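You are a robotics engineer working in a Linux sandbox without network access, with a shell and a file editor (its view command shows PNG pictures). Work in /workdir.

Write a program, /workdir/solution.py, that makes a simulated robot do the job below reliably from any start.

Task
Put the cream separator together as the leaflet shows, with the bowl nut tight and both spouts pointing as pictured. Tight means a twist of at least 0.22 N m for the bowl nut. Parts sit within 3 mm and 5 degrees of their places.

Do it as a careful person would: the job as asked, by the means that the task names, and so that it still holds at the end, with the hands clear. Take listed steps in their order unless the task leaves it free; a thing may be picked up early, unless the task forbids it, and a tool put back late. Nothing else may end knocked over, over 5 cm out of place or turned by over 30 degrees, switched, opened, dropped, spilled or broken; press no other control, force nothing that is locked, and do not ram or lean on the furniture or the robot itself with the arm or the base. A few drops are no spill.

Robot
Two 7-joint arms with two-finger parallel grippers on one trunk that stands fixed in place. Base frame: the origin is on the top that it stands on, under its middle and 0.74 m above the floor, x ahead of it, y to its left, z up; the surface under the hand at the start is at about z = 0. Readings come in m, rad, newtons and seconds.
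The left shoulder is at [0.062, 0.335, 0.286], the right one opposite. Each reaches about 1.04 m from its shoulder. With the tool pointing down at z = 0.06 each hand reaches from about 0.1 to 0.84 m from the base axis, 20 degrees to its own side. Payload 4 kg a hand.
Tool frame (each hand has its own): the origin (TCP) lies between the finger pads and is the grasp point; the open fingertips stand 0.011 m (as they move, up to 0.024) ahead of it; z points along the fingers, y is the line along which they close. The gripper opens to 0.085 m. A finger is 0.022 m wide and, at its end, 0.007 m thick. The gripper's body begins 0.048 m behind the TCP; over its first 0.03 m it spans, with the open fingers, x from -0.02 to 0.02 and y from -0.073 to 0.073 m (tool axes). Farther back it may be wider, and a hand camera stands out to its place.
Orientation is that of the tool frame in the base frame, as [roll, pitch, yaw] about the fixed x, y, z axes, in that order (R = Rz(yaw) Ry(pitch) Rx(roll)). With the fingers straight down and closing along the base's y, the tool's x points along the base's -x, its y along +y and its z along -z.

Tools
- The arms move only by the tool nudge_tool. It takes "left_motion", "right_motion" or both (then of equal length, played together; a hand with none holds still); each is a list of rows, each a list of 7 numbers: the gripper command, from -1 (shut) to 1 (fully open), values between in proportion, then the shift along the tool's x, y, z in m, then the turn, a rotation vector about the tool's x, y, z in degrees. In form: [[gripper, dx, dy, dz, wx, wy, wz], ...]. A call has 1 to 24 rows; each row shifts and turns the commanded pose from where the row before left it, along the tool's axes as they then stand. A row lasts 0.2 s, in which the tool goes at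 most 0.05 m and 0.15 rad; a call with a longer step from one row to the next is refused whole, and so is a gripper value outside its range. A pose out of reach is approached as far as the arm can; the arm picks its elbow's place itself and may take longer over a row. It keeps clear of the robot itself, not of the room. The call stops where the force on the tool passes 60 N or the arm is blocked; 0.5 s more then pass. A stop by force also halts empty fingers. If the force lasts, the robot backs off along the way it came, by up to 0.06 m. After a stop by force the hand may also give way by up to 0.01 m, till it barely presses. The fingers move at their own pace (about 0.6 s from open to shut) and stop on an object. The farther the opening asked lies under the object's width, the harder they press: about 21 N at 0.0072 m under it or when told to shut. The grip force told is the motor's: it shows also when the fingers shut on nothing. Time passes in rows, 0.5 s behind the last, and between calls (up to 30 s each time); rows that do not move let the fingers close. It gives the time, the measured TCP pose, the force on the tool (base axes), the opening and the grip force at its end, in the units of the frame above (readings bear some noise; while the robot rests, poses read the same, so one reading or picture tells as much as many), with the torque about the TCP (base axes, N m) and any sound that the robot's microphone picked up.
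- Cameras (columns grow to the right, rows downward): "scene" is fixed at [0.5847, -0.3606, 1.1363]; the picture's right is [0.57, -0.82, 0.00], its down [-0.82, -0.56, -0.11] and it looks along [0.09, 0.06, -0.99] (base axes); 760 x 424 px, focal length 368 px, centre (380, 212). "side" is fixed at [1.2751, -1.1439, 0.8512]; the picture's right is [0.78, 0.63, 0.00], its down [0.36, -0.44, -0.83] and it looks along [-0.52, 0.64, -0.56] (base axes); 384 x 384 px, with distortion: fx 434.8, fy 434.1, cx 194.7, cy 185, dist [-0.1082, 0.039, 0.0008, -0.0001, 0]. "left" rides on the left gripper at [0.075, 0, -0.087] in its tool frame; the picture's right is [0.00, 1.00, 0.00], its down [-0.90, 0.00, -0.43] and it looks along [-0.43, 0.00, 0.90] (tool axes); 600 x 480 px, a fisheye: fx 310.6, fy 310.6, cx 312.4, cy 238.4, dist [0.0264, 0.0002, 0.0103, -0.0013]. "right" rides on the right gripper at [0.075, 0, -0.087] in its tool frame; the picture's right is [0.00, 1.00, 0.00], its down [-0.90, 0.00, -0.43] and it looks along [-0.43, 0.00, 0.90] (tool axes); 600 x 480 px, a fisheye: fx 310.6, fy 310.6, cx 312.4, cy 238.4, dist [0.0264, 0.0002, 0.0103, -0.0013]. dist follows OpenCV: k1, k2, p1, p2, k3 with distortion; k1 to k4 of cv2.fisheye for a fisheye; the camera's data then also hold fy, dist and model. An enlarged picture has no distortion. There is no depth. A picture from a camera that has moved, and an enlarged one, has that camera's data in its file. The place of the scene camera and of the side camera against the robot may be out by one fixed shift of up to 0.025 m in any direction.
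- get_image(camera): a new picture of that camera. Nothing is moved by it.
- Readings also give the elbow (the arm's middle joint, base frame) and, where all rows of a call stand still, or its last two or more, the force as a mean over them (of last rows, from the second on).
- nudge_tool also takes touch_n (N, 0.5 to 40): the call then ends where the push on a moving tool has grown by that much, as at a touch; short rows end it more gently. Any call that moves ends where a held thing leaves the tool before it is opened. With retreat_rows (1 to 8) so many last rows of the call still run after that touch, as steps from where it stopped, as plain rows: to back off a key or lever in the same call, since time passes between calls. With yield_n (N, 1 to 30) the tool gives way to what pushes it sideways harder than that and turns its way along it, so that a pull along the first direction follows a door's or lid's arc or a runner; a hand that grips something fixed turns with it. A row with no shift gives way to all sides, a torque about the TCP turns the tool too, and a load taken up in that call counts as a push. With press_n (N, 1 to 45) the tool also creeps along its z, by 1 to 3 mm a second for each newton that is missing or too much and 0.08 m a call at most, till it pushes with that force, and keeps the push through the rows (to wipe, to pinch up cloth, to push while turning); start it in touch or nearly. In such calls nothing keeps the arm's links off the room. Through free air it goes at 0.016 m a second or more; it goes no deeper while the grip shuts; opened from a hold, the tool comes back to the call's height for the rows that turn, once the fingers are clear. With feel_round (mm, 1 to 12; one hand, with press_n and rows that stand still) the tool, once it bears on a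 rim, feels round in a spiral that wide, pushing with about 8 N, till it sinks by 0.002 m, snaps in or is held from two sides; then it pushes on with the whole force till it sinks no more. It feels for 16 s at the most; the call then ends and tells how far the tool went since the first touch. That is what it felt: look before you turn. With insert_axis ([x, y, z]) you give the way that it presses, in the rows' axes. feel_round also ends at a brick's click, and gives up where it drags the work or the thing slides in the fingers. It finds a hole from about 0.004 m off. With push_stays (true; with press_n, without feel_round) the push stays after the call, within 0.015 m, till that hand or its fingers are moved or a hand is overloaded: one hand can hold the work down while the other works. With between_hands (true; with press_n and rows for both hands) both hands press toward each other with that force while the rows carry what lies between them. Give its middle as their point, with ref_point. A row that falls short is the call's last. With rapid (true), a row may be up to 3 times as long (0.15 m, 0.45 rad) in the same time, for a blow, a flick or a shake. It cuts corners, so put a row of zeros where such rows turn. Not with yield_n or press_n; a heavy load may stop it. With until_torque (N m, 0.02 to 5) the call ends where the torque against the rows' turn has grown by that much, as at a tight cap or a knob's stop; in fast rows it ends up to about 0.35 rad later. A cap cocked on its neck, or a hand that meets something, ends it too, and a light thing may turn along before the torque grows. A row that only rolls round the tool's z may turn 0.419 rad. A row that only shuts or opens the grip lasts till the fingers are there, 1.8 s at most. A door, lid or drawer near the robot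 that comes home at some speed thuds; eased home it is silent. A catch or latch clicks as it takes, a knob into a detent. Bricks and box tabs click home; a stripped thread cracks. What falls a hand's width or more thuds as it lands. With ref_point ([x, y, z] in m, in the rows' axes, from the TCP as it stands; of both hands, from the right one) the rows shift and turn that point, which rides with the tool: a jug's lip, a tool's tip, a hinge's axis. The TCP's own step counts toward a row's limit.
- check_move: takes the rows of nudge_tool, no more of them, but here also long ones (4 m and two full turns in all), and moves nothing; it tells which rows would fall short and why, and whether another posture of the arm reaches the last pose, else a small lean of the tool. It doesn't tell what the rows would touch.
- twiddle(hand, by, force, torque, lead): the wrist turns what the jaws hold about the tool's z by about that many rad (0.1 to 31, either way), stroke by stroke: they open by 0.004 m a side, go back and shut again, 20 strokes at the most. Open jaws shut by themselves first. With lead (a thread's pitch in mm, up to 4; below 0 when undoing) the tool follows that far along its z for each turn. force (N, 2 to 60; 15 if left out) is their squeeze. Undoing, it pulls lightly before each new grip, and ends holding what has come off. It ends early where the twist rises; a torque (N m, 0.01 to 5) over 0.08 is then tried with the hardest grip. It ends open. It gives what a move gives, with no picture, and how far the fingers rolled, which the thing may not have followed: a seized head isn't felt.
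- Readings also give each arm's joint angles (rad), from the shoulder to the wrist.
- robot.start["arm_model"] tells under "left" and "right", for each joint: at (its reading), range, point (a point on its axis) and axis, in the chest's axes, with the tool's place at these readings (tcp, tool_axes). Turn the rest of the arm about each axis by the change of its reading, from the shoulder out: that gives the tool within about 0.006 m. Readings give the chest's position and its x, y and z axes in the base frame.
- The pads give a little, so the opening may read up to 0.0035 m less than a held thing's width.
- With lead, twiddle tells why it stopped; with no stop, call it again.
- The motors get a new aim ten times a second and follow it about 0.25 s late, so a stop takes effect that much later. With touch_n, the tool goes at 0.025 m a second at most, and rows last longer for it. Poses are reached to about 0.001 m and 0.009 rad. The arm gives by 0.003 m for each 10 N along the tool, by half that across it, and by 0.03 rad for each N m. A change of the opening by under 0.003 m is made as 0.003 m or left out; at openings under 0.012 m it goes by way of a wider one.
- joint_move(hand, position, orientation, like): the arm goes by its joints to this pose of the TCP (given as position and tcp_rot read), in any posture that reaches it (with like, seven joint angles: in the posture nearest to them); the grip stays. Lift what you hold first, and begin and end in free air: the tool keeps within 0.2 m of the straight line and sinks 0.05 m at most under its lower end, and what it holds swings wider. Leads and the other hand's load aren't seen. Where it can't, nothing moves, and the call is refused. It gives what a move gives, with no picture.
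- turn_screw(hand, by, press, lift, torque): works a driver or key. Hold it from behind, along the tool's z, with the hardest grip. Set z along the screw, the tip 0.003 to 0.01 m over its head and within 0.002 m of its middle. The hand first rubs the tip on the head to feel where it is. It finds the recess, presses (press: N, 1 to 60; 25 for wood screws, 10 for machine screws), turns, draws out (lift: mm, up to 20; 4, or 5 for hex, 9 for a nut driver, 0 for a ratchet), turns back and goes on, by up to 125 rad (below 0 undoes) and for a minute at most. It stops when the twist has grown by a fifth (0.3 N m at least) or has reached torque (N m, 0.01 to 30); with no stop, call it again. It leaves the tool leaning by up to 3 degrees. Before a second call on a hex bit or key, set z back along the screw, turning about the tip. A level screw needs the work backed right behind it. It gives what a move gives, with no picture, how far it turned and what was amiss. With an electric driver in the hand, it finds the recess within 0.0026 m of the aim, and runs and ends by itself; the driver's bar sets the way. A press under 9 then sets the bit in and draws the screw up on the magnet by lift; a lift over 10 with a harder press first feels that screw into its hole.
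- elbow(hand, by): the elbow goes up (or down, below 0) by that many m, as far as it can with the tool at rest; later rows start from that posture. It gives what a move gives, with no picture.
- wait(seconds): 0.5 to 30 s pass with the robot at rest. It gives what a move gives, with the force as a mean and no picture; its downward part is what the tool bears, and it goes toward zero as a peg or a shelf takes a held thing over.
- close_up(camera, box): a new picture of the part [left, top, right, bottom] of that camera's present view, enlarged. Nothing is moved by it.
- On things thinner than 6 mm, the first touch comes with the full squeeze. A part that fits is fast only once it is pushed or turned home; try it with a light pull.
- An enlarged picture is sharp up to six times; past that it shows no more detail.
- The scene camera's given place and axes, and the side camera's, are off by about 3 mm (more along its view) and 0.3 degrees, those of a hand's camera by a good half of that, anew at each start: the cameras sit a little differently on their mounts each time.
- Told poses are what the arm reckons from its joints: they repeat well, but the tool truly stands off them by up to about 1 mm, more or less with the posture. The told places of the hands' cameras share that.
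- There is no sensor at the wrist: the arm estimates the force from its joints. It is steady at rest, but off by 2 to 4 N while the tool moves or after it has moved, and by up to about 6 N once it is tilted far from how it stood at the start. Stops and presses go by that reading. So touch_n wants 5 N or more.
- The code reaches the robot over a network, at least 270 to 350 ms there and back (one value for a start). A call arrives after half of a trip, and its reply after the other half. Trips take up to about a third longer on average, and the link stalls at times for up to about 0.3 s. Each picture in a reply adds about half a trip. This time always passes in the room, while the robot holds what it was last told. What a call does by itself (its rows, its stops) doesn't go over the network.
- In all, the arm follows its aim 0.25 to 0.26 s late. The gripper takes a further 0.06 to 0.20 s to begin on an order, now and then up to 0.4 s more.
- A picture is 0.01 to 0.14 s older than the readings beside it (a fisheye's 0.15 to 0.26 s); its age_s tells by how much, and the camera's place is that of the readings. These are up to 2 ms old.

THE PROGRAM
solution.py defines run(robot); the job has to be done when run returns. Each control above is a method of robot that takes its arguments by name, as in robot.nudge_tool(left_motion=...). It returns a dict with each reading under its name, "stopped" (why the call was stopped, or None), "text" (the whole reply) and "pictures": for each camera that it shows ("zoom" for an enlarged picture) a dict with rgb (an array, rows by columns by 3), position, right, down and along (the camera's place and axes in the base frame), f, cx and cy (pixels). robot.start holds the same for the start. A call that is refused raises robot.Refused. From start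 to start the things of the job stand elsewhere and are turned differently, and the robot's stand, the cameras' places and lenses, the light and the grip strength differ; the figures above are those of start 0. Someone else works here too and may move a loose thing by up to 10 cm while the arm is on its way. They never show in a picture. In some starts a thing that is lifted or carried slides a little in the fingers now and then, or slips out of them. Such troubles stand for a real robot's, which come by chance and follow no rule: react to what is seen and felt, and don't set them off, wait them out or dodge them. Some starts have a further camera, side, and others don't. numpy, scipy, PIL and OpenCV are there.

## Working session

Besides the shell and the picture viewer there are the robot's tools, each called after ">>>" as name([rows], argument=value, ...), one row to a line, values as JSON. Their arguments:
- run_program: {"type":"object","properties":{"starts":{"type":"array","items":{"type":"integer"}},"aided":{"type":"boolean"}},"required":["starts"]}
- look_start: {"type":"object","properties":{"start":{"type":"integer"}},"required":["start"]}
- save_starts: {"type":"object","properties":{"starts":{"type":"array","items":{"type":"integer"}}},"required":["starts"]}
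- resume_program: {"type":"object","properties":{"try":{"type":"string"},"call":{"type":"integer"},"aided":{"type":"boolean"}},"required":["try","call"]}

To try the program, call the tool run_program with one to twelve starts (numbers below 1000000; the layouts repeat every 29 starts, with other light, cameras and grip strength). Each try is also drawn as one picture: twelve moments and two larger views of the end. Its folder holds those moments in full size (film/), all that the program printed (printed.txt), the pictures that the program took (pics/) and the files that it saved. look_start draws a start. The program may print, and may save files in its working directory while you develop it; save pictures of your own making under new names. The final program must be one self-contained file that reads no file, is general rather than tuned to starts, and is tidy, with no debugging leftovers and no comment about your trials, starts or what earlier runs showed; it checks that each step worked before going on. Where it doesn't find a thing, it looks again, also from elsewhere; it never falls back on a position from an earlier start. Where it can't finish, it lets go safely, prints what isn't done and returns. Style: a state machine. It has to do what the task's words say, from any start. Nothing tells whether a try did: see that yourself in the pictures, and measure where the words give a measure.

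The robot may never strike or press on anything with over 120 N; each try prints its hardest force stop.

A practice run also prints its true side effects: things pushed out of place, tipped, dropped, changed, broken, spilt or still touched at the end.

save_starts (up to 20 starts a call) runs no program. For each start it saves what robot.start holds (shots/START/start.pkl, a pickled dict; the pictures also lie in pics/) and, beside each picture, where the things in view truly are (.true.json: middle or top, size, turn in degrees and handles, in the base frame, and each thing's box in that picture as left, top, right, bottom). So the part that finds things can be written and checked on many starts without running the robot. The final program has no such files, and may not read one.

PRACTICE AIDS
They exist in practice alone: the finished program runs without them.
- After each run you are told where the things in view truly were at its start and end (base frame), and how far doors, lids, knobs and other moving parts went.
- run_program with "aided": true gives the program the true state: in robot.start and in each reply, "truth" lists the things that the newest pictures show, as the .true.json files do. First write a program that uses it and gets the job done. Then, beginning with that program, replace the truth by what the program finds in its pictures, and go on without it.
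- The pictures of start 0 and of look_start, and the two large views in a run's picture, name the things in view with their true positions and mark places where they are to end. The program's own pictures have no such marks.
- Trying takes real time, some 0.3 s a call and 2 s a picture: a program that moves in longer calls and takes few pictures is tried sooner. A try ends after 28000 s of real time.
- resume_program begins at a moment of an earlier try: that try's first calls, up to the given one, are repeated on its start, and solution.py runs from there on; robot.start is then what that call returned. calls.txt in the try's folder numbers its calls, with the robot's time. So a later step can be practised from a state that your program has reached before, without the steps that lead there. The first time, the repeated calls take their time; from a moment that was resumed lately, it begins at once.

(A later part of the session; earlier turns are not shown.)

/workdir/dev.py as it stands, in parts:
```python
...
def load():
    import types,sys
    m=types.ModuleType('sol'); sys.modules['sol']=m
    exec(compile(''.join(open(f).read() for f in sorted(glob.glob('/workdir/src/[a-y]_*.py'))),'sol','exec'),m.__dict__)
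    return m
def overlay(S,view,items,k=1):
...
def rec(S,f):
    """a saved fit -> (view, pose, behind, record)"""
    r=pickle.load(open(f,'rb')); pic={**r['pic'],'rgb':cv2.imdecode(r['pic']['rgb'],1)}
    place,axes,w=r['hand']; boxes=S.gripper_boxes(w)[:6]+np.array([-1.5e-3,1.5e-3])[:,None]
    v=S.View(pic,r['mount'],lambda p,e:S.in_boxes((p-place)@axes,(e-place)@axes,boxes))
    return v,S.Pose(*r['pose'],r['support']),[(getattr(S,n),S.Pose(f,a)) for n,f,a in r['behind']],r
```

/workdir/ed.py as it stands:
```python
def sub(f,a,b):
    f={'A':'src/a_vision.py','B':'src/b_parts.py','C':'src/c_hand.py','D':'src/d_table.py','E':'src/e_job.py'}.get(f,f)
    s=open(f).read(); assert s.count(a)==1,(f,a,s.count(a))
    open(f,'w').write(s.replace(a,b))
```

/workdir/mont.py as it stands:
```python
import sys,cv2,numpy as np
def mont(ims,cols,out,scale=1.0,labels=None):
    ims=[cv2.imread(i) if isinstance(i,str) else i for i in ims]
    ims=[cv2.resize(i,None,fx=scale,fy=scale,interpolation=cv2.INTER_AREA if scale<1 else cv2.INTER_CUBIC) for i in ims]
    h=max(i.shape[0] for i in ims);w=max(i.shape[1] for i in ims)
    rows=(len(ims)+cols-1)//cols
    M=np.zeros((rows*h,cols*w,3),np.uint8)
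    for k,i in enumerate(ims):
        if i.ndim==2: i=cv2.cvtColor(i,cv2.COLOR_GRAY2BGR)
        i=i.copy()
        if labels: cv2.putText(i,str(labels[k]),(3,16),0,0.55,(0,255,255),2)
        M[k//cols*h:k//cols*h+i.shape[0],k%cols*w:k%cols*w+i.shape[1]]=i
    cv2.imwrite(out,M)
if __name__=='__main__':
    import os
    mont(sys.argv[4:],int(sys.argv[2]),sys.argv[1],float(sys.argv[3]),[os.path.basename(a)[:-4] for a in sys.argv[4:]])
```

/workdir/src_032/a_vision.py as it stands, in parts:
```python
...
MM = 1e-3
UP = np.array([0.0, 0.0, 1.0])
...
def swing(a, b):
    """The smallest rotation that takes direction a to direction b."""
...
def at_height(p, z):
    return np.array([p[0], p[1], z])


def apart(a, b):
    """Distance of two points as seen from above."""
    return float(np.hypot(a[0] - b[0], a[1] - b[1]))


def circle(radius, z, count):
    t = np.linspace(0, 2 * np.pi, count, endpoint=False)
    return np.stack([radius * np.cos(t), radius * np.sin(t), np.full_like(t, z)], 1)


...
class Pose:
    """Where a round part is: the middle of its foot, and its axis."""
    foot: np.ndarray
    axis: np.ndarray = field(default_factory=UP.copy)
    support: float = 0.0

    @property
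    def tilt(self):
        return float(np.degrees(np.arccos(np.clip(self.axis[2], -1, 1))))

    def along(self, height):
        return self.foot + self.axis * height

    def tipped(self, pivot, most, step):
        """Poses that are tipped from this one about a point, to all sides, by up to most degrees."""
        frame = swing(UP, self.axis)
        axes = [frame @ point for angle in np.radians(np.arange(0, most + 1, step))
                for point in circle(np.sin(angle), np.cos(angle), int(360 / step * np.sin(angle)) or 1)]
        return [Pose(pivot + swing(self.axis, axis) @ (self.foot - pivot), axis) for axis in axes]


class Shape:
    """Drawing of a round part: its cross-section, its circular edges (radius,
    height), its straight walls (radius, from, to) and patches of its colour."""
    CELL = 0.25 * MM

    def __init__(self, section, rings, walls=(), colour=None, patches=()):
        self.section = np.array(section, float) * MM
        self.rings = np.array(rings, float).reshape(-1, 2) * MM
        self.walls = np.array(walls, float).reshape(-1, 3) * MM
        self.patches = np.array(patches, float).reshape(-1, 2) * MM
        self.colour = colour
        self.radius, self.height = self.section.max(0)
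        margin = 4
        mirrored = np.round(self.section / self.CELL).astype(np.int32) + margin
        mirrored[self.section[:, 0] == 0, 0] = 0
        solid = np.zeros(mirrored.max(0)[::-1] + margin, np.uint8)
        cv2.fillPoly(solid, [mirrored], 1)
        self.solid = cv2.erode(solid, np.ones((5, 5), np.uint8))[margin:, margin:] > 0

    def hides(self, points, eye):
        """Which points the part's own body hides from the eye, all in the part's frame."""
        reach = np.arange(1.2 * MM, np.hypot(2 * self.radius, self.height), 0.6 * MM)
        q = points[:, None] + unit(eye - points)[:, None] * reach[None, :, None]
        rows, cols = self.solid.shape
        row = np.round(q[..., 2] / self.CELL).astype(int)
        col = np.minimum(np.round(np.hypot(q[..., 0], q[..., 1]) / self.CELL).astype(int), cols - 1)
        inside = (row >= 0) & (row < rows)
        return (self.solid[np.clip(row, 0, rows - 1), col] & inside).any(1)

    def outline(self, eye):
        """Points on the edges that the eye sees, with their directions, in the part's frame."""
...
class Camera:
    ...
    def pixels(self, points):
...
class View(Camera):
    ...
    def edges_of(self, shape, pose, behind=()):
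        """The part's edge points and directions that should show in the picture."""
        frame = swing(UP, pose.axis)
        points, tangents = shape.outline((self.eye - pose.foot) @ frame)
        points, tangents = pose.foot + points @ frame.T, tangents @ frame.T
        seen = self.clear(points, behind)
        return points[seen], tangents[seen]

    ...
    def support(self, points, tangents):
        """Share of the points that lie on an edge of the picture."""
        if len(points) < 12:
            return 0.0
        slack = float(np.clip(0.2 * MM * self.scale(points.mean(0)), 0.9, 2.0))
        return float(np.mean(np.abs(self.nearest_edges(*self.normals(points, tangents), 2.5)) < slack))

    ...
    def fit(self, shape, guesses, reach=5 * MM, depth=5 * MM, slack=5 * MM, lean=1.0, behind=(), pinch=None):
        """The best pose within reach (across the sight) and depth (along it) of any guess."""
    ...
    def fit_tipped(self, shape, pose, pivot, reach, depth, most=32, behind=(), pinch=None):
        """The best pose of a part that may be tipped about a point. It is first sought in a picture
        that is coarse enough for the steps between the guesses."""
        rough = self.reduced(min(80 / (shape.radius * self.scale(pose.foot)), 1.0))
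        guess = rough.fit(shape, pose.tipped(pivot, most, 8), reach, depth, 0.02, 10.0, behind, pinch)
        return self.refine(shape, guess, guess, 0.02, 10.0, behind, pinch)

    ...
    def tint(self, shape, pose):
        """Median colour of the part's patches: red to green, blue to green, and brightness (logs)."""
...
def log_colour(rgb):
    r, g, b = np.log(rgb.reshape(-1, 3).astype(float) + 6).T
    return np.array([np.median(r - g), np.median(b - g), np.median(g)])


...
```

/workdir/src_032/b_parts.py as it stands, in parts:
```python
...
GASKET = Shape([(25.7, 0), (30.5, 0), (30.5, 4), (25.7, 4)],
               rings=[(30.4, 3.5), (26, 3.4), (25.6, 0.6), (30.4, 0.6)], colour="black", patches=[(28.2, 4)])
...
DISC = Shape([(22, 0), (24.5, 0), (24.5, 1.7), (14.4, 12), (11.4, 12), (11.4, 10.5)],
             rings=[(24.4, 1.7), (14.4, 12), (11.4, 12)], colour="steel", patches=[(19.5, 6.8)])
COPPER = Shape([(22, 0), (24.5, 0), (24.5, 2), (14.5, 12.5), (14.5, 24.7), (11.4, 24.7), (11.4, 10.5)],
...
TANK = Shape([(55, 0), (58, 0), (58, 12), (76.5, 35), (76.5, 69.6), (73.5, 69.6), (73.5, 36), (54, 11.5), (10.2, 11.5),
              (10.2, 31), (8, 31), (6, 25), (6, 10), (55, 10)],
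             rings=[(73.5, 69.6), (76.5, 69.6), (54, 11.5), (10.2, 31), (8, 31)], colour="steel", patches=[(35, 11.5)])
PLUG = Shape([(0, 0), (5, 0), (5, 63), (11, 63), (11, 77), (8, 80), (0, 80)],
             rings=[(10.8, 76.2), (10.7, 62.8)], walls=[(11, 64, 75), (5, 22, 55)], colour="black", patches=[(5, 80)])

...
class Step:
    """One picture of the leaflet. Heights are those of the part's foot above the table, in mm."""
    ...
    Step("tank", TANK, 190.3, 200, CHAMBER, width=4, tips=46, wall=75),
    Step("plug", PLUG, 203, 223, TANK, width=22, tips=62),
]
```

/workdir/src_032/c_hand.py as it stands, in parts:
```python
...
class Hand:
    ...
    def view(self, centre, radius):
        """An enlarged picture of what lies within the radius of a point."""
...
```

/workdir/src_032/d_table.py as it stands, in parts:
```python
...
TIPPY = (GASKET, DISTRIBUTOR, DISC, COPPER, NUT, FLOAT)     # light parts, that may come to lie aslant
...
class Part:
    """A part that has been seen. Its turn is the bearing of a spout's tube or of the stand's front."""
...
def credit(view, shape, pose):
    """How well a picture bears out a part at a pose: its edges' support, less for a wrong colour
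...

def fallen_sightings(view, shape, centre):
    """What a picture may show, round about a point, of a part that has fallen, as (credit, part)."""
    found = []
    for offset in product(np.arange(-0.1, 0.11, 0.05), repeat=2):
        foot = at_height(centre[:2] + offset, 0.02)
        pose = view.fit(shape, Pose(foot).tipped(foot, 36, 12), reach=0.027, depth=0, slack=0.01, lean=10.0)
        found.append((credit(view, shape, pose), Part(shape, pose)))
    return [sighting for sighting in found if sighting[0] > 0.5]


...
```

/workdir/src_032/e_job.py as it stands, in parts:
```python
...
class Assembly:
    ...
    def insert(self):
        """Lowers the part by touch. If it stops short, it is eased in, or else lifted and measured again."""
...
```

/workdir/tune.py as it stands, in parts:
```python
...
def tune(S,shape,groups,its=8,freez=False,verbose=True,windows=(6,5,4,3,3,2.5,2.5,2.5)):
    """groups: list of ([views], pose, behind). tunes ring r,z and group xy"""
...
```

```bash
cd /workdir && sed -n '/dropped NUT/,$p' runs/032_start7/log.txt | grep -v "fit " | cut -c1-210 | head -32; sed -n '/dropped NUT/,$p' runs/032_start7/log.txt | grep "fit measure" | cut -c1-120 | head -5; grep -m1 "fit measure_guide STAND" runs/032_start7/log.txt | cut -c1-120; cat > t30.py <<'E'
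from dev import *
from mont import mont
from tune import tune
S=load(); MM=1e-3
U=S.Shape(S.DISC.section*1e3, rings=[(24.4,0),(14.2,9.5),(11.4,9.5)],colour='steel',patches=[(19,4)])
G=[];ims=[]
for f in ('runs/032_start1/ov/163_measure_5.pkl','runs/032_start2/ov/249_measure_7.pkl','runs/032_start4/ov/188_measure_7.pkl'):
    v,p,b,r=rec(S,f)
    q=v.fit(U,[S.Pose(S.at_height(p.foot,0.022),-S.UP)],reach=0.015,depth=0.01,lean=3.)
    print(q.foot*1e3,q.tilt,q.support,v.tint(U,q)); G.append(([v],S.Pose(S.at_height(q.foot,0.022),-S.UP),[])); ims.append(overlay(S,v,[(U,q)]))
tune(S,U,G)
mont(ims,3,'v/m.png',0.8)
E
python3 t30.py
```

```text
[268] experiment: dropped NUT right [ 554.3 -252.4  180.6]
[268] carry(11) INTERRUPTED dropped on purpose [ 554.2 -252.5  207. ] w 39.6 [ 0.1  0.5 -0.1  1.5  0.   1.1 -0.2]
[270] recover(11) -> SEARCH t=617
[272] search(11) -> CHOOSE t=620 TANK 476,155,9 PLUG 492,-646,9 CREAM 653,188,10 FLOAT 663,-413,9 CHAMBER 468,-27,0 SKIM 666,-17,10 NUT 570,-283,8
[272] choose(11) -> LOCATE t=620
[274] locate(11) -> APPROACH t=626 right 90 0 90.00
[275] approach(11) INTERRUPTED out of reach [ 576.2 -270.4   64.4] w 47.6 [ 0.6  0.9  0.4  1.5  0.1  1.  -1.9]
[276] recover(11) -> CHOOSE t=633
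[276] choose(11) -> LOCATE t=633
[279] locate(11) -> APPROACH t=641 right 270 0 270.00
[281]   touch [ 571.3 -274.4   49.8] [ 4.1 -1.3  3.9]
[281] approach(11) INTERRUPTED something is in the fingers' way [ 571.3 -274.4   49.8] w 48.5 [ 0.2  0.9 -0.3  1.5  0.7  1.1  0.8]
[284] recover(11) -> CHOOSE t=663
[284] choose(11) -> LOCATE t=663
[286] locate(11) -> APPROACH t=668 right 90 0 90.00
[287] approach(11) INTERRUPTED out of reach [ 576.1 -270.1   64. ] w 48.5 [ 0.7  0.9  0.7  1.5 -0.2  1.  -1.7]
[288] recover(11) -> CHOOSE t=675
[288] choose(11) -> LOCATE t=675
[291] locate(11) -> APPROACH t=683 right 270 0 270.00
[293]   touch [ 571.5 -273.6   51. ] [4.8 0.2 1.4]
[293] approach(11) INTERRUPTED something is in the fingers' way [ 571.5 -273.6   51. ] w 48.5 [ 0.3  0.9 -0.   1.5  0.5  1.   0.9]
[294] recover(11) -> CHOOSE t=691
[294] choose(11) -> LOCATE t=691
[297] locate(11) -> APPROACH t=700 right 90 0 90.00
[298] approach(11) INTERRUPTED out of reach [ 577.2 -270.6   64. ] w 48.5 [ 0.7  0.9  0.6  1.5 -0.1  1.  -1.7]
[301] recover(11) -> CHOOSE t=712
[301] choose(11) -> LOCATE t=712
[304] locate(11) -> APPROACH t=722 right 270 0 270.00
[306]   touch [ 571.  -274.    50.2] [ 2.9 -0.4  2.1]
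[306] approach(11) INTERRUPTED something is in the fingers' way [ 571.  -274.    50.2] w 48.5 [0.4 0.9 0.  1.5 0.4 1.  0.9]
[307] recover(11) -> CHOOSE t=731
[307] choose(11) -> LOCATE t=731
[274]   fit measure NUT d [-0.  -0.1 -1.4] at [ 570.1 -283.9    7.6] tilt 25.2 0.87
[279]   fit measure NUT d [-0.   0.2  0. ] at [ 570.1 -283.7    7.6] tilt 25.1 0.87
[286]   fit measure NUT d [ 0.1 -0.2  0.1] at [ 570.2 -283.9    7.7] tilt 25.3 0.80
[291]   fit measure NUT d [-0.3 -0.  -0.3] at [ 569.9 -283.9    7.4] tilt 25.0 0.83
[297]   fit measure NUT d [ 0.4 -0.   0.4] at [ 570.3 -283.9    7.8] tilt 25.3 0.85
[38]   fit measure_guide STAND d [0.5 0.6 0.7] at [ 534.9 -188.8    0.5] tilt 0.2 0.83
[ 485.41 -444.27   20.27] 177.71633556324903 0.7313432835820896 [ 0.19 -0.22  4.43]
[ 651.11 -607.36   20.43] 177.70562353766647 0.6434108527131783 [ 0.11 -0.08  4.84]
[ 571.63 -456.82   20.82] 177.91508120620526 0.7153284671532847 [ 0.07 -0.1   4.52]
rings=[(24.3, 1.0), (14.5, 9.7), (11.4, 10.4)] [0.85 0.92 0.81] [162  59 120]
```

View /workdir/v/m.png

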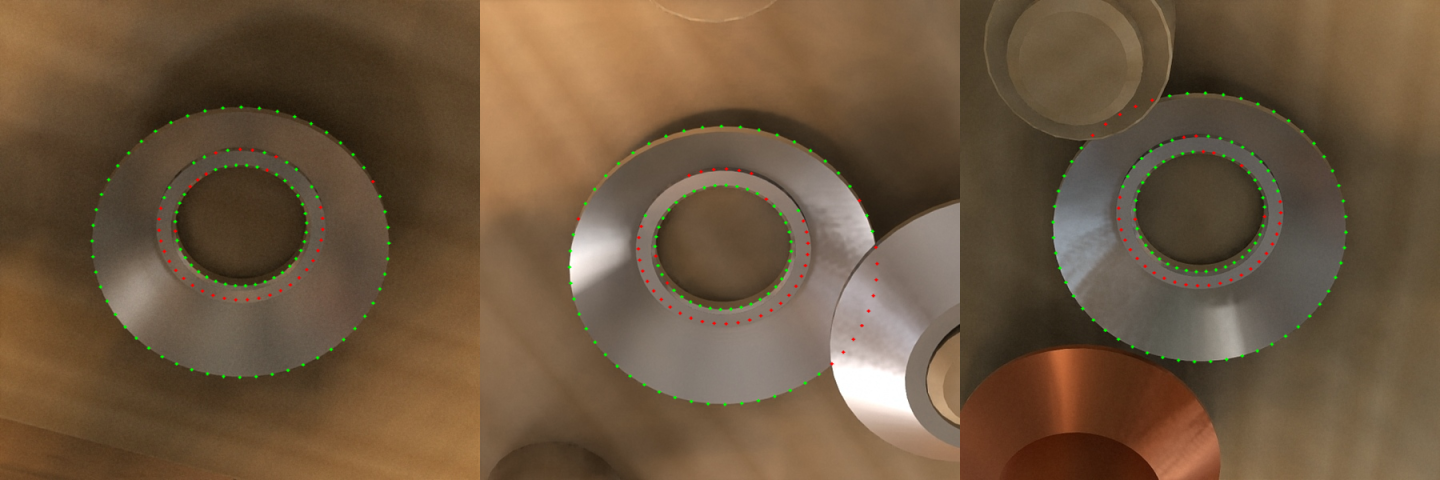

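```bash
cd /workdir && cat ed.py && cat > /tmp/p1.py <<'E'
import sys; sys.path.insert(0,'/workdir')
from ed import sub
# ---- vision
sub('A','''    def along(self, height):
        return self.foot + self.axis * height

    def tipped(self, pivot, most, step):
        """Poses that are tipped from this one about a point, to all sides, by up to most degrees."""
        frame = swing(UP, self.axis)
        axes = [frame @ point for angle in np.radians(np.arange(0, most + 1, step))
''','''    @property
    def fallen(self):
        return self.tilt > 58

    def along(self, height):
        return self.foot + self.axis * height

    def tipped(self, pivot, angles, step):
        """Poses that are tipped from this one about a point by the angles, to all sides, step degrees apart."""
        frame = swing(UP, self.axis)
        axes = [frame @ point for angle in np.radians(angles)
''')
sub('A','''    height), its straight walls (radius, from, to) and patches of its colour."""
    CELL = 0.25 * MM

    def __init__(self, section, rings, walls=(), colour=None, patches=()):
''','''    height), its straight walls (radius, from, to) and patches of its colour.
    A part that may fall over has a second drawing of what shows then."""
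    CELL = 0.25 * MM

    def __init__(self, section, rings, walls=(), colour=None, patches=(), fallen=None):
''')
sub('A','''        self.colour = colour
''','''        self.colour, self.fallen = colour, fallen
''')
sub('A','''    def hides(self, points, eye):
''','''    def drawing(self, pose):
        return self.fallen if self.fallen and pose.fallen else self

    def hides(self, points, eye):
''')
sub('A','points, tangents = shape.outline((self.eye - pose.foot) @ frame)','points, tangents = shape.drawing(pose).outline((self.eye - pose.foot) @ frame)')
sub('A','''rough.fit(shape, pose.tipped(pivot, most, 8), reach, depth, 0.02, 10.0, behind, pinch)''',
 '''rough.fit(shape, pose.tipped(pivot, range(0, most + 1, 8), 8), reach, depth, 0.02, 10.0, behind, pinch)''')
# ---- parts
sub('B','''             rings=[(24.4, 1.7), (14.4, 12), (11.4, 12)], colour="steel", patches=[(19.5, 6.8)])''',
'''             rings=[(24.4, 1.7), (14.4, 12), (11.4, 12)], colour="steel", patches=[(19.5, 6.8)],
             fallen=Shape([(24.5, 0), (24.5, 1.7), (14.4, 12), (11.4, 12), (11.4, 10), (14.5, 10)],
                          rings=[(24.3, 0.8), (14.5, 9.7), (11.4, 10.3)], colour="steel", patches=[(19, 4)]))''')
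sub('B','''             rings=[(10.8, 76.2), (10.7, 62.8)], walls=[(11, 64, 75), (5, 22, 55)], colour="black", patches=[(5, 80)])''',
'''             rings=[(10.8, 76.2), (10.7, 62.8)], walls=[(11, 64, 75), (5, 22, 55)], colour="black", patches=[(5, 80)],
             fallen=Shape([(0, 0), (5, 0), (5, 63), (11, 63), (11, 77), (8, 80), (0, 80)],
                          rings=[(10.7, 62.8), (8, 80)], walls=[(11, 64, 75), (5, 5, 32), (5, 34, 60)],
                          colour="black", patches=[(11, 70)]))''')
sub('B','''    Step("plug", PLUG, 203, 223, TANK, width=22, tips=62),
]
''','''    Step("plug", PLUG, 203, 223, TANK, width=22, tips=62),
]


@dataclass(frozen=True)
class Fall:
    """How a part lies when it has fallen over, and at which heights on it (mm) the hands take it then."""
    tilts: tuple
    step: float     # degrees between two guesses of its axis
    right: float
    left: float
    width: float    # its thickness where the left hand takes it


FALLS = {DISC: Fall((180, 168, 156), 12, right=1, left=1, width=49), PLUG: Fall((86,), 4, right=70, left=29, width=10)}
''')
# ---- table
sub('D','''    frame = swing(UP, pose.axis)
    points = pose.foot + shape.outline(''','''    shape, frame = shape.drawing(pose), swing(UP, pose.axis)
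    points = pose.foot + shape.outline(''')
sub('D','''def fallen_sightings(view, shape, centre):
    """What a picture may show, round about a point, of a part that has fallen, as (credit, part)."""
    found = []
    for offset in product(np.arange(-0.1, 0.11, 0.05), repeat=2):
        foot = at_height(centre[:2] + offset, 0.02)
        pose = view.fit(shape, Pose(foot).tipped(foot, 36, 12), reach=0.027, depth=0, slack=0.01, lean=10.0)
        found.append((credit(view, shape, pose), Part(shape, pose)))
    return [sighting for sighting in found if sighting[0] > 0.5]
''','''def fallen_poses(shape, middle):
    """The poses in which a part may lie that has fallen over."""
    fall = FALLS.get(shape)
    return Pose(middle - shape.height / 2 * UP).tipped(middle, fall.tilts, fall.step) if fall else []


def dropped_sightings(view, shape, centre):
    """What a picture may show, round about a point, of a part that lies aslant or has fallen over."""
    found = []
    for offset in product(np.arange(-0.1, 0.11, 0.05), repeat=2):
        place = at_height(centre[:2] + offset, 0.02)
        aslant = Pose(place).tipped(place, range(0, 37, 12), 12) if shape in TIPPY else []
        for guesses in filter(None, (aslant, fallen_poses(shape, place - 3 * MM * UP))):
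            pose = view.fit(shape, guesses, reach=0.027, depth=0, slack=0.01, lean=10.0)
            found.append((credit(view, shape, pose), Part(shape, pose)))
    return [sighting for sighting in found if sighting[0] > 0.5]


def peg_under(part):
    """Points on top of the peg or the holder that a part stands on at first."""
    radius, height = (28, 29) if part.shape is GASKET else (13, 35)
    return at_height(part.pose.foot, 0) + circle(radius * MM, height * MM, 20)
''')
E
python3 /tmp/p1.py && cat > t31.py <<'E'
from dev import *
from mont import mont
from tune import tune
import json,time,os
S=load(); MM=1e-3
ims=[]
def show(v,shape,c,tag):
    t=time.time(); f=sorted(S.dropped_sightings(v,shape,c),key=lambda s:-s[0])
    print(tag,'%.1fs'%(time.time()-t),['%.2f %s t%.0f'%(m,np.round(p.middle*1e3),p.pose.tilt) for m,p in f[:4]])
    ims.append(overlay(S,v,[(shape,p.pose) for m,p in f[:3]]))
for f in sorted(glob.glob('runs/030_start*/ov/drop_17_PLUG.pkl'))+['runs/030_start30/ov/drop_10_HOOD.pkl','runs/030_start34/ov/drop_10_HOOD.pkl']:
    v,p,b,r=rec(S,f); show(v,S.PLUG,r['where'],f[5:16])
mont(ims,4,'v/m.png',0.7)
E
python3 t31.py
```

```text
def sub(f,a,b):
    f={'A':'src/a_vision.py','B':'src/b_parts.py','C':'src/c_hand.py','D':'src/d_table.py','E':'src/e_job.py'}.get(f,f)
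    s=open(f).read(); assert s.count(a)==1,(f,a,s.count(a))
    open(f,'w').write(s.replace(a,b))
030_start29 5.5s []
030_start30 5.1s []
030_start31 5.0s ['0.53 [ 506. -726.   12.] t93', '0.53 [ 506. -726.   13.] t93', '0.50 [ 546. -724.   13.] t93']
030_start33 5.0s ['0.60 [ 494. -622.   12.] t87']
030_start34 7.5s []
030_start35 7.6s []
030_start30 7.8s ['0.59 [ 441. -579.   28.] t80']
030_start34 7.8s ['0.74 [ 542. -624.   10.] t87']
```

View /workdir/v/m.png

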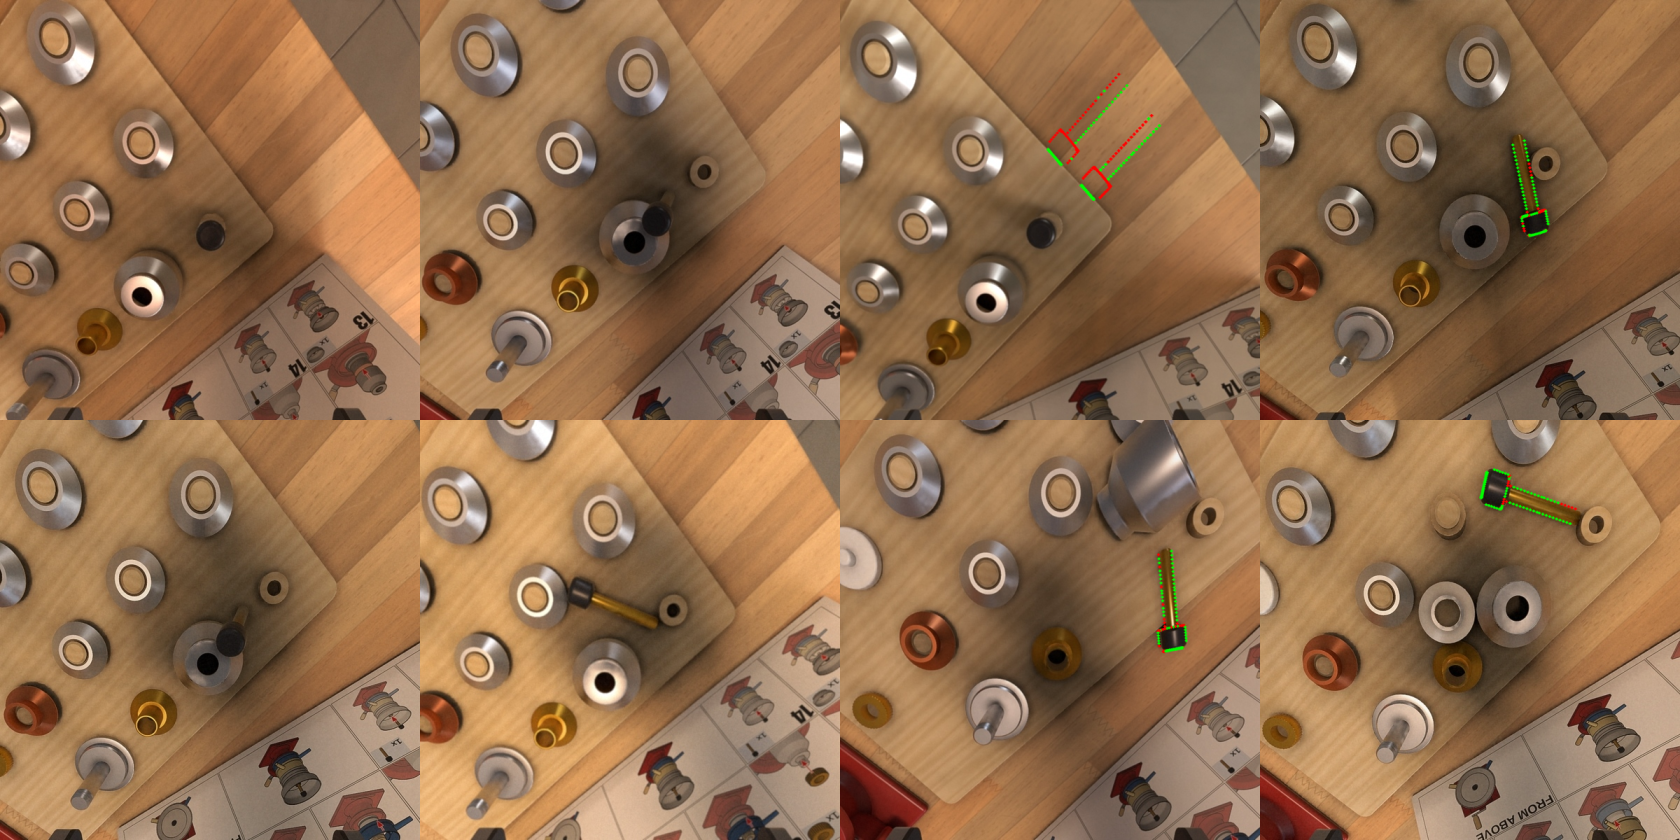

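```bash
cd /workdir && cat > t32.py <<'E'
from dev import *
from mont import mont
S=load(); MM=1e-3
ims=[]
sec=[(0, 0), (5, 0), (5, 63), (11, 63), (11, 77), (8, 80), (0, 80)]
for f,c in (('runs/030_start33/ov/drop_17_PLUG.pkl',(494,-622)),('runs/030_start30/ov/drop_10_HOOD.pkl',(441,-579)),('runs/030_start34/ov/drop_10_HOOD.pkl',(542,-624)),('runs/030_start35/ov/drop_17_PLUG.pkl',None)):
    v,p,b,r=rec(S,f)
    if c is None:
        ray=v.axes@np.r_[(np.array([197,186])/0.7-v.centre)/v.focus,1]; m=v.eye+ray*(0.018-v.eye[2])/ray[2]
    else: m=np.array([*c,17])*MM
    q=v.fit(S.PLUG,S.fallen_poses(S.PLUG,m),reach=0.01,depth=0.01,slack=0.01,lean=10.)
    print(q.foot*1e3,q.tilt,q.support,v.tint(S.PLUG.fallen,q), [np.round(v.support(*v.edges_of(S.Shape(sec,[(0.1,40)],[(rr,5,60)]),q)),2) for rr in (4,4.5,5,5.5,6)])
    o=overlay(S,v,[(S.PLUG,q)],4); u=(v.pixels(q.along(0.04))*4).astype(int); o=np.pad(o,((350,350),(350,350),(0,0))); ims.append(o[u[1]:u[1]+700,u[0]:u[0]+700])
mont(ims,4,'v/m.png',0.65)
E
python3 t32.py
```

```text
[ 529.15 -640.81    9.03] 86.185141136514 0.5925925925925926 [ 0.19 -0.23  3.33] [np.float64(0.0), np.float64(0.71), np.float64(0.79), np.float64(0.24), np.float64(0.03)]
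[ 471.02 -602.12   14.22] 92.41093246426918 0.5754716981132075 [ 0.26 -0.23  3.71] [np.float64(0.0), np.float64(0.24), np.float64(0.71), np.float64(0.71), np.float64(0.21)]
[ 507.19 -644.6     7.89] 87.0736153578538 0.7433628318584071 [ 0.22 -0.14  3.74] [np.float64(0.0), np.float64(0.82), np.float64(0.53), np.float64(0.0), np.float64(0.0)]
[ 500.24 -629.73    4.57] 86.42854627155899 0.4672897196261682 [ 0.21 -0.18  3.99] [np.float64(0.0), np.float64(0.76), np.float64(0.62), np.float64(0.15), np.float64(0.0)]
```

View /workdir/v/m.png

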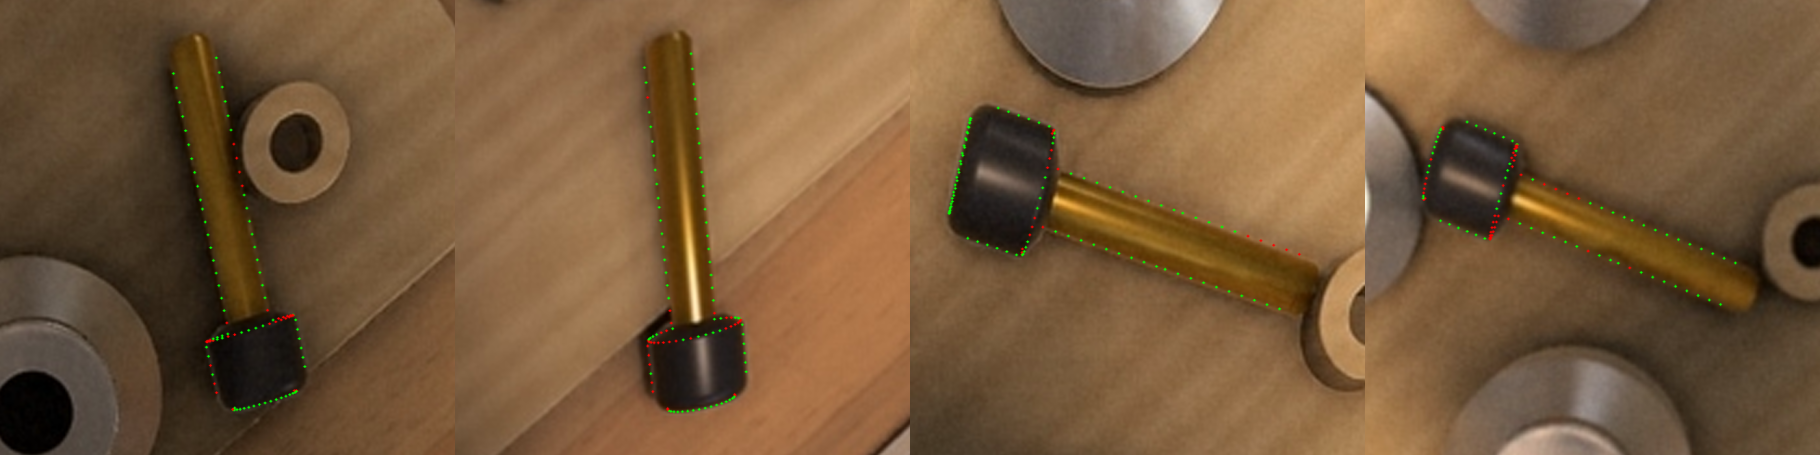

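```bash
cd /workdir && python3 - <<'E'
from ed import sub
sub('B','''             fallen=Shape([(0, 0), (5, 0), (5, 63), (11, 63), (11, 77), (8, 80), (0, 80)],
                          rings=[(10.7, 62.8), (8, 80)], walls=[(11, 64, 75), (5, 5, 32), (5, 34, 60)],
                          colour="black", patches=[(11, 70)]))''','''             fallen=Shape([(0, 0), (4.8, 0), (4.8, 60), (8, 60), (11, 63), (11, 77), (8, 80), (0, 80)],
                          rings=[(3.5, 0), (8, 60), (8, 80)], walls=[(11, 64, 69), (11, 71, 76), (4.8, 3, 29), (4.8, 31, 57)],
                          colour="brass", patches=[(4.8, 15), (4.8, 30), (4.8, 45)]))''')
E
python3 t32.py; cat >> t32.py <<'E'
for f in sorted(glob.glob('runs/03[12]_start*/ov/*_measure_2.pkl')+glob.glob('runs/03[12]_start*/ov/*_measure_11.pkl'))[::2]:
    v,p,b,r=rec(S,f); print(r['shape'][:3],v.tint(getattr(S,r['shape']),p)[1].round(2),S.log_colour(v.rgb)[1].round(2),end=' | ')
E
python3 t32.py | tail -1; python3 t31.py
```

```text
[ 529.94 -640.35   13.36] 87.24487878961506 0.6904761904761905 [ 0.35 -1.02  4.01] [np.float64(0.0), np.float64(0.76), np.float64(0.79), np.float64(0.18), np.float64(0.06)]
[ 469.99 -603.46   10.52] 88.28677305093912 0.5725190839694656 [ 0.41 -1.    4.22] [np.float64(0.0), np.float64(0.59), np.float64(0.59), np.float64(0.26), np.float64(0.24)]
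[ 507.65 -644.97    4.34] 87.68669638008956 0.7593984962406015 [ 0.4  -1.07  4.36] [np.float64(0.0), np.float64(0.88), np.float64(0.76), np.float64(0.0), np.float64(0.09)]
[ 499.27 -630.22   13.02] 89.72855319794498 0.5227272727272727 [ 0.36 -1.02  4.26] [np.float64(0.0), np.float64(0.74), np.float64(0.53), np.float64(0.03), np.float64(0.0)]
DIS -1.23 -0.43 | DIS -1.22 -0.36 | DIS -1.19 -0.37 | DIS -1.24 -0.43 | DIS -1.33 -0.41 | DIS -1.26 -0.42 | DIS -1.16 -0.36 | DIS -1.39 -0.42 | DIS -1.2 -0.41 | DIS -1.18 -0.41 | DIS -1.24 -0.37 | DIS -1.15 -0.35 | DIS -1.51 -0.5 | DIS -1.04 -0.32 | DIS -1.11 -0.36 | DIS -1.28 -0.39 | DIS -1.12 -0.34 | DIS -1.39 -0.48 | NUT -1.09 -0.34 | NUT -1.07 -0.35 | NUT -1.02 -0.34 | NUT -1.16 -0.34 | 030_start29 8.0s ['0.52 [ 342. -746.   19.] t85', '0.52 [ 498. -700.   21.] t84']
030_start30 8.9s []
030_start31 8.9s ['0.55 [ 628. -721.   17.] t88']
030_start33 8.7s ['0.67 [ 495. -622.   15.] t87']
030_start34 8.7s []
030_start35 8.6s ['0.52 [ 535. -613.   13.] t90']
030_start30 8.6s ['0.58 [ 436. -582.   12.] t89']
030_start34 7.5s ['0.76 [ 542. -625.    6.] t88']
```

```bash
cd /workdir && cat > t33.py <<'E'
from dev import *
S=load(); MM=1e-3
sec=S.PLUG.fallen.section*1e3
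D=[]
for f,c in (('runs/030_start33/ov/drop_17_PLUG.pkl',(494,-622)),('runs/030_start30/ov/drop_10_HOOD.pkl',(436,-582)),('runs/030_start34/ov/drop_10_HOOD.pkl',(542,-624)),('runs/030_start35/ov/drop_17_PLUG.pkl',(535,-613))):
    D.append((rec(S,f)[0],np.array([*c,17])*MM))
W=[(11, 64, 69), (11, 71, 76), (4.8, 3, 29), (4.8, 31, 57)]
for rings,walls in (([(8,80)],W),([(8,80),(3.5,0)],W),([(8,80),(8,60)],W),([(8,80),(9.5,61)],W),([(7,80)],[(10.8,64,69),(10.8,71,76),(4.7,3,20),(4.7,22,39),(4.7,41,58)]),([(8,79.7)],[(10.8,64,69),(10.8,71,76),(4.7,3,20),(4.7,22,39),(4.7,41,58)]),([(8,80),(4,0)],[(10.8,64,69),(10.8,71,76),(4.7,3,20),(4.7,22,39),(4.7,41,58)])):
    S.PLUG.fallen=S.Shape(sec,rings,walls,'brass',[(4.8,30)])
    o=[]
    for v,m in D:
        q=v.fit(S.PLUG,S.fallen_poses(S.PLUG,m),reach=0.02,depth=0.0,slack=0.01,lean=10.)
        o.append('%.2f z%.0f t%.0f (%.0f,%.0f)'%(q.support,q.along(0.07)[2]*1e3,q.tilt,*q.along(0.07)[:2]*1e3))
    print(rings,o)
E
python3 t33.py
```

```text
[(8, 80)] ['0.70 z10 t90 (467,-608)', '0.74 z34 t81 (417,-562)', '1.00 z10 t88 (568,-610)', '0.79 z5 t91 (564,-600)']
[(8, 80), (3.5, 0)] ['0.76 z17 t87 (468,-607)', '0.65 z20 t82 (413,-565)', '0.80 z20 t88 (566,-608)', '0.60 z14 t89 (563,-600)']
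[(8, 80), (8, 60)] ['0.67 z14 t86 (468,-607)', '0.63 z7 t87 (409,-567)', '0.85 z9 t88 (568,-610)', '0.64 z7 t87 (564,-600)']
[(8, 80), (9.5, 61)] ['0.72 z21 t82 (469,-607)', '0.53 z26 t82 (414,-563)', '0.85 z8 t88 (568,-610)', '0.64 z5 t90 (564,-600)']
[(7, 80)] ['0.75 z9 t91 (467,-608)', '0.81 z6 t91 (408,-568)', '0.99 z14 t88 (567,-609)', '0.78 z14 t83 (563,-600)']
[(8, 79.7)] ['0.74 z11 t90 (467,-608)', '0.77 z5 t92 (408,-568)', '0.99 z14 t88 (567,-609)', '0.78 z10 t89 (563,-600)']
[(8, 80), (4, 0)] ['0.73 z16 t87 (468,-608)', '0.75 z19 t82 (412,-565)', '0.89 z20 t88 (566,-608)', '0.70 z13 t89 (563,-601)']
```

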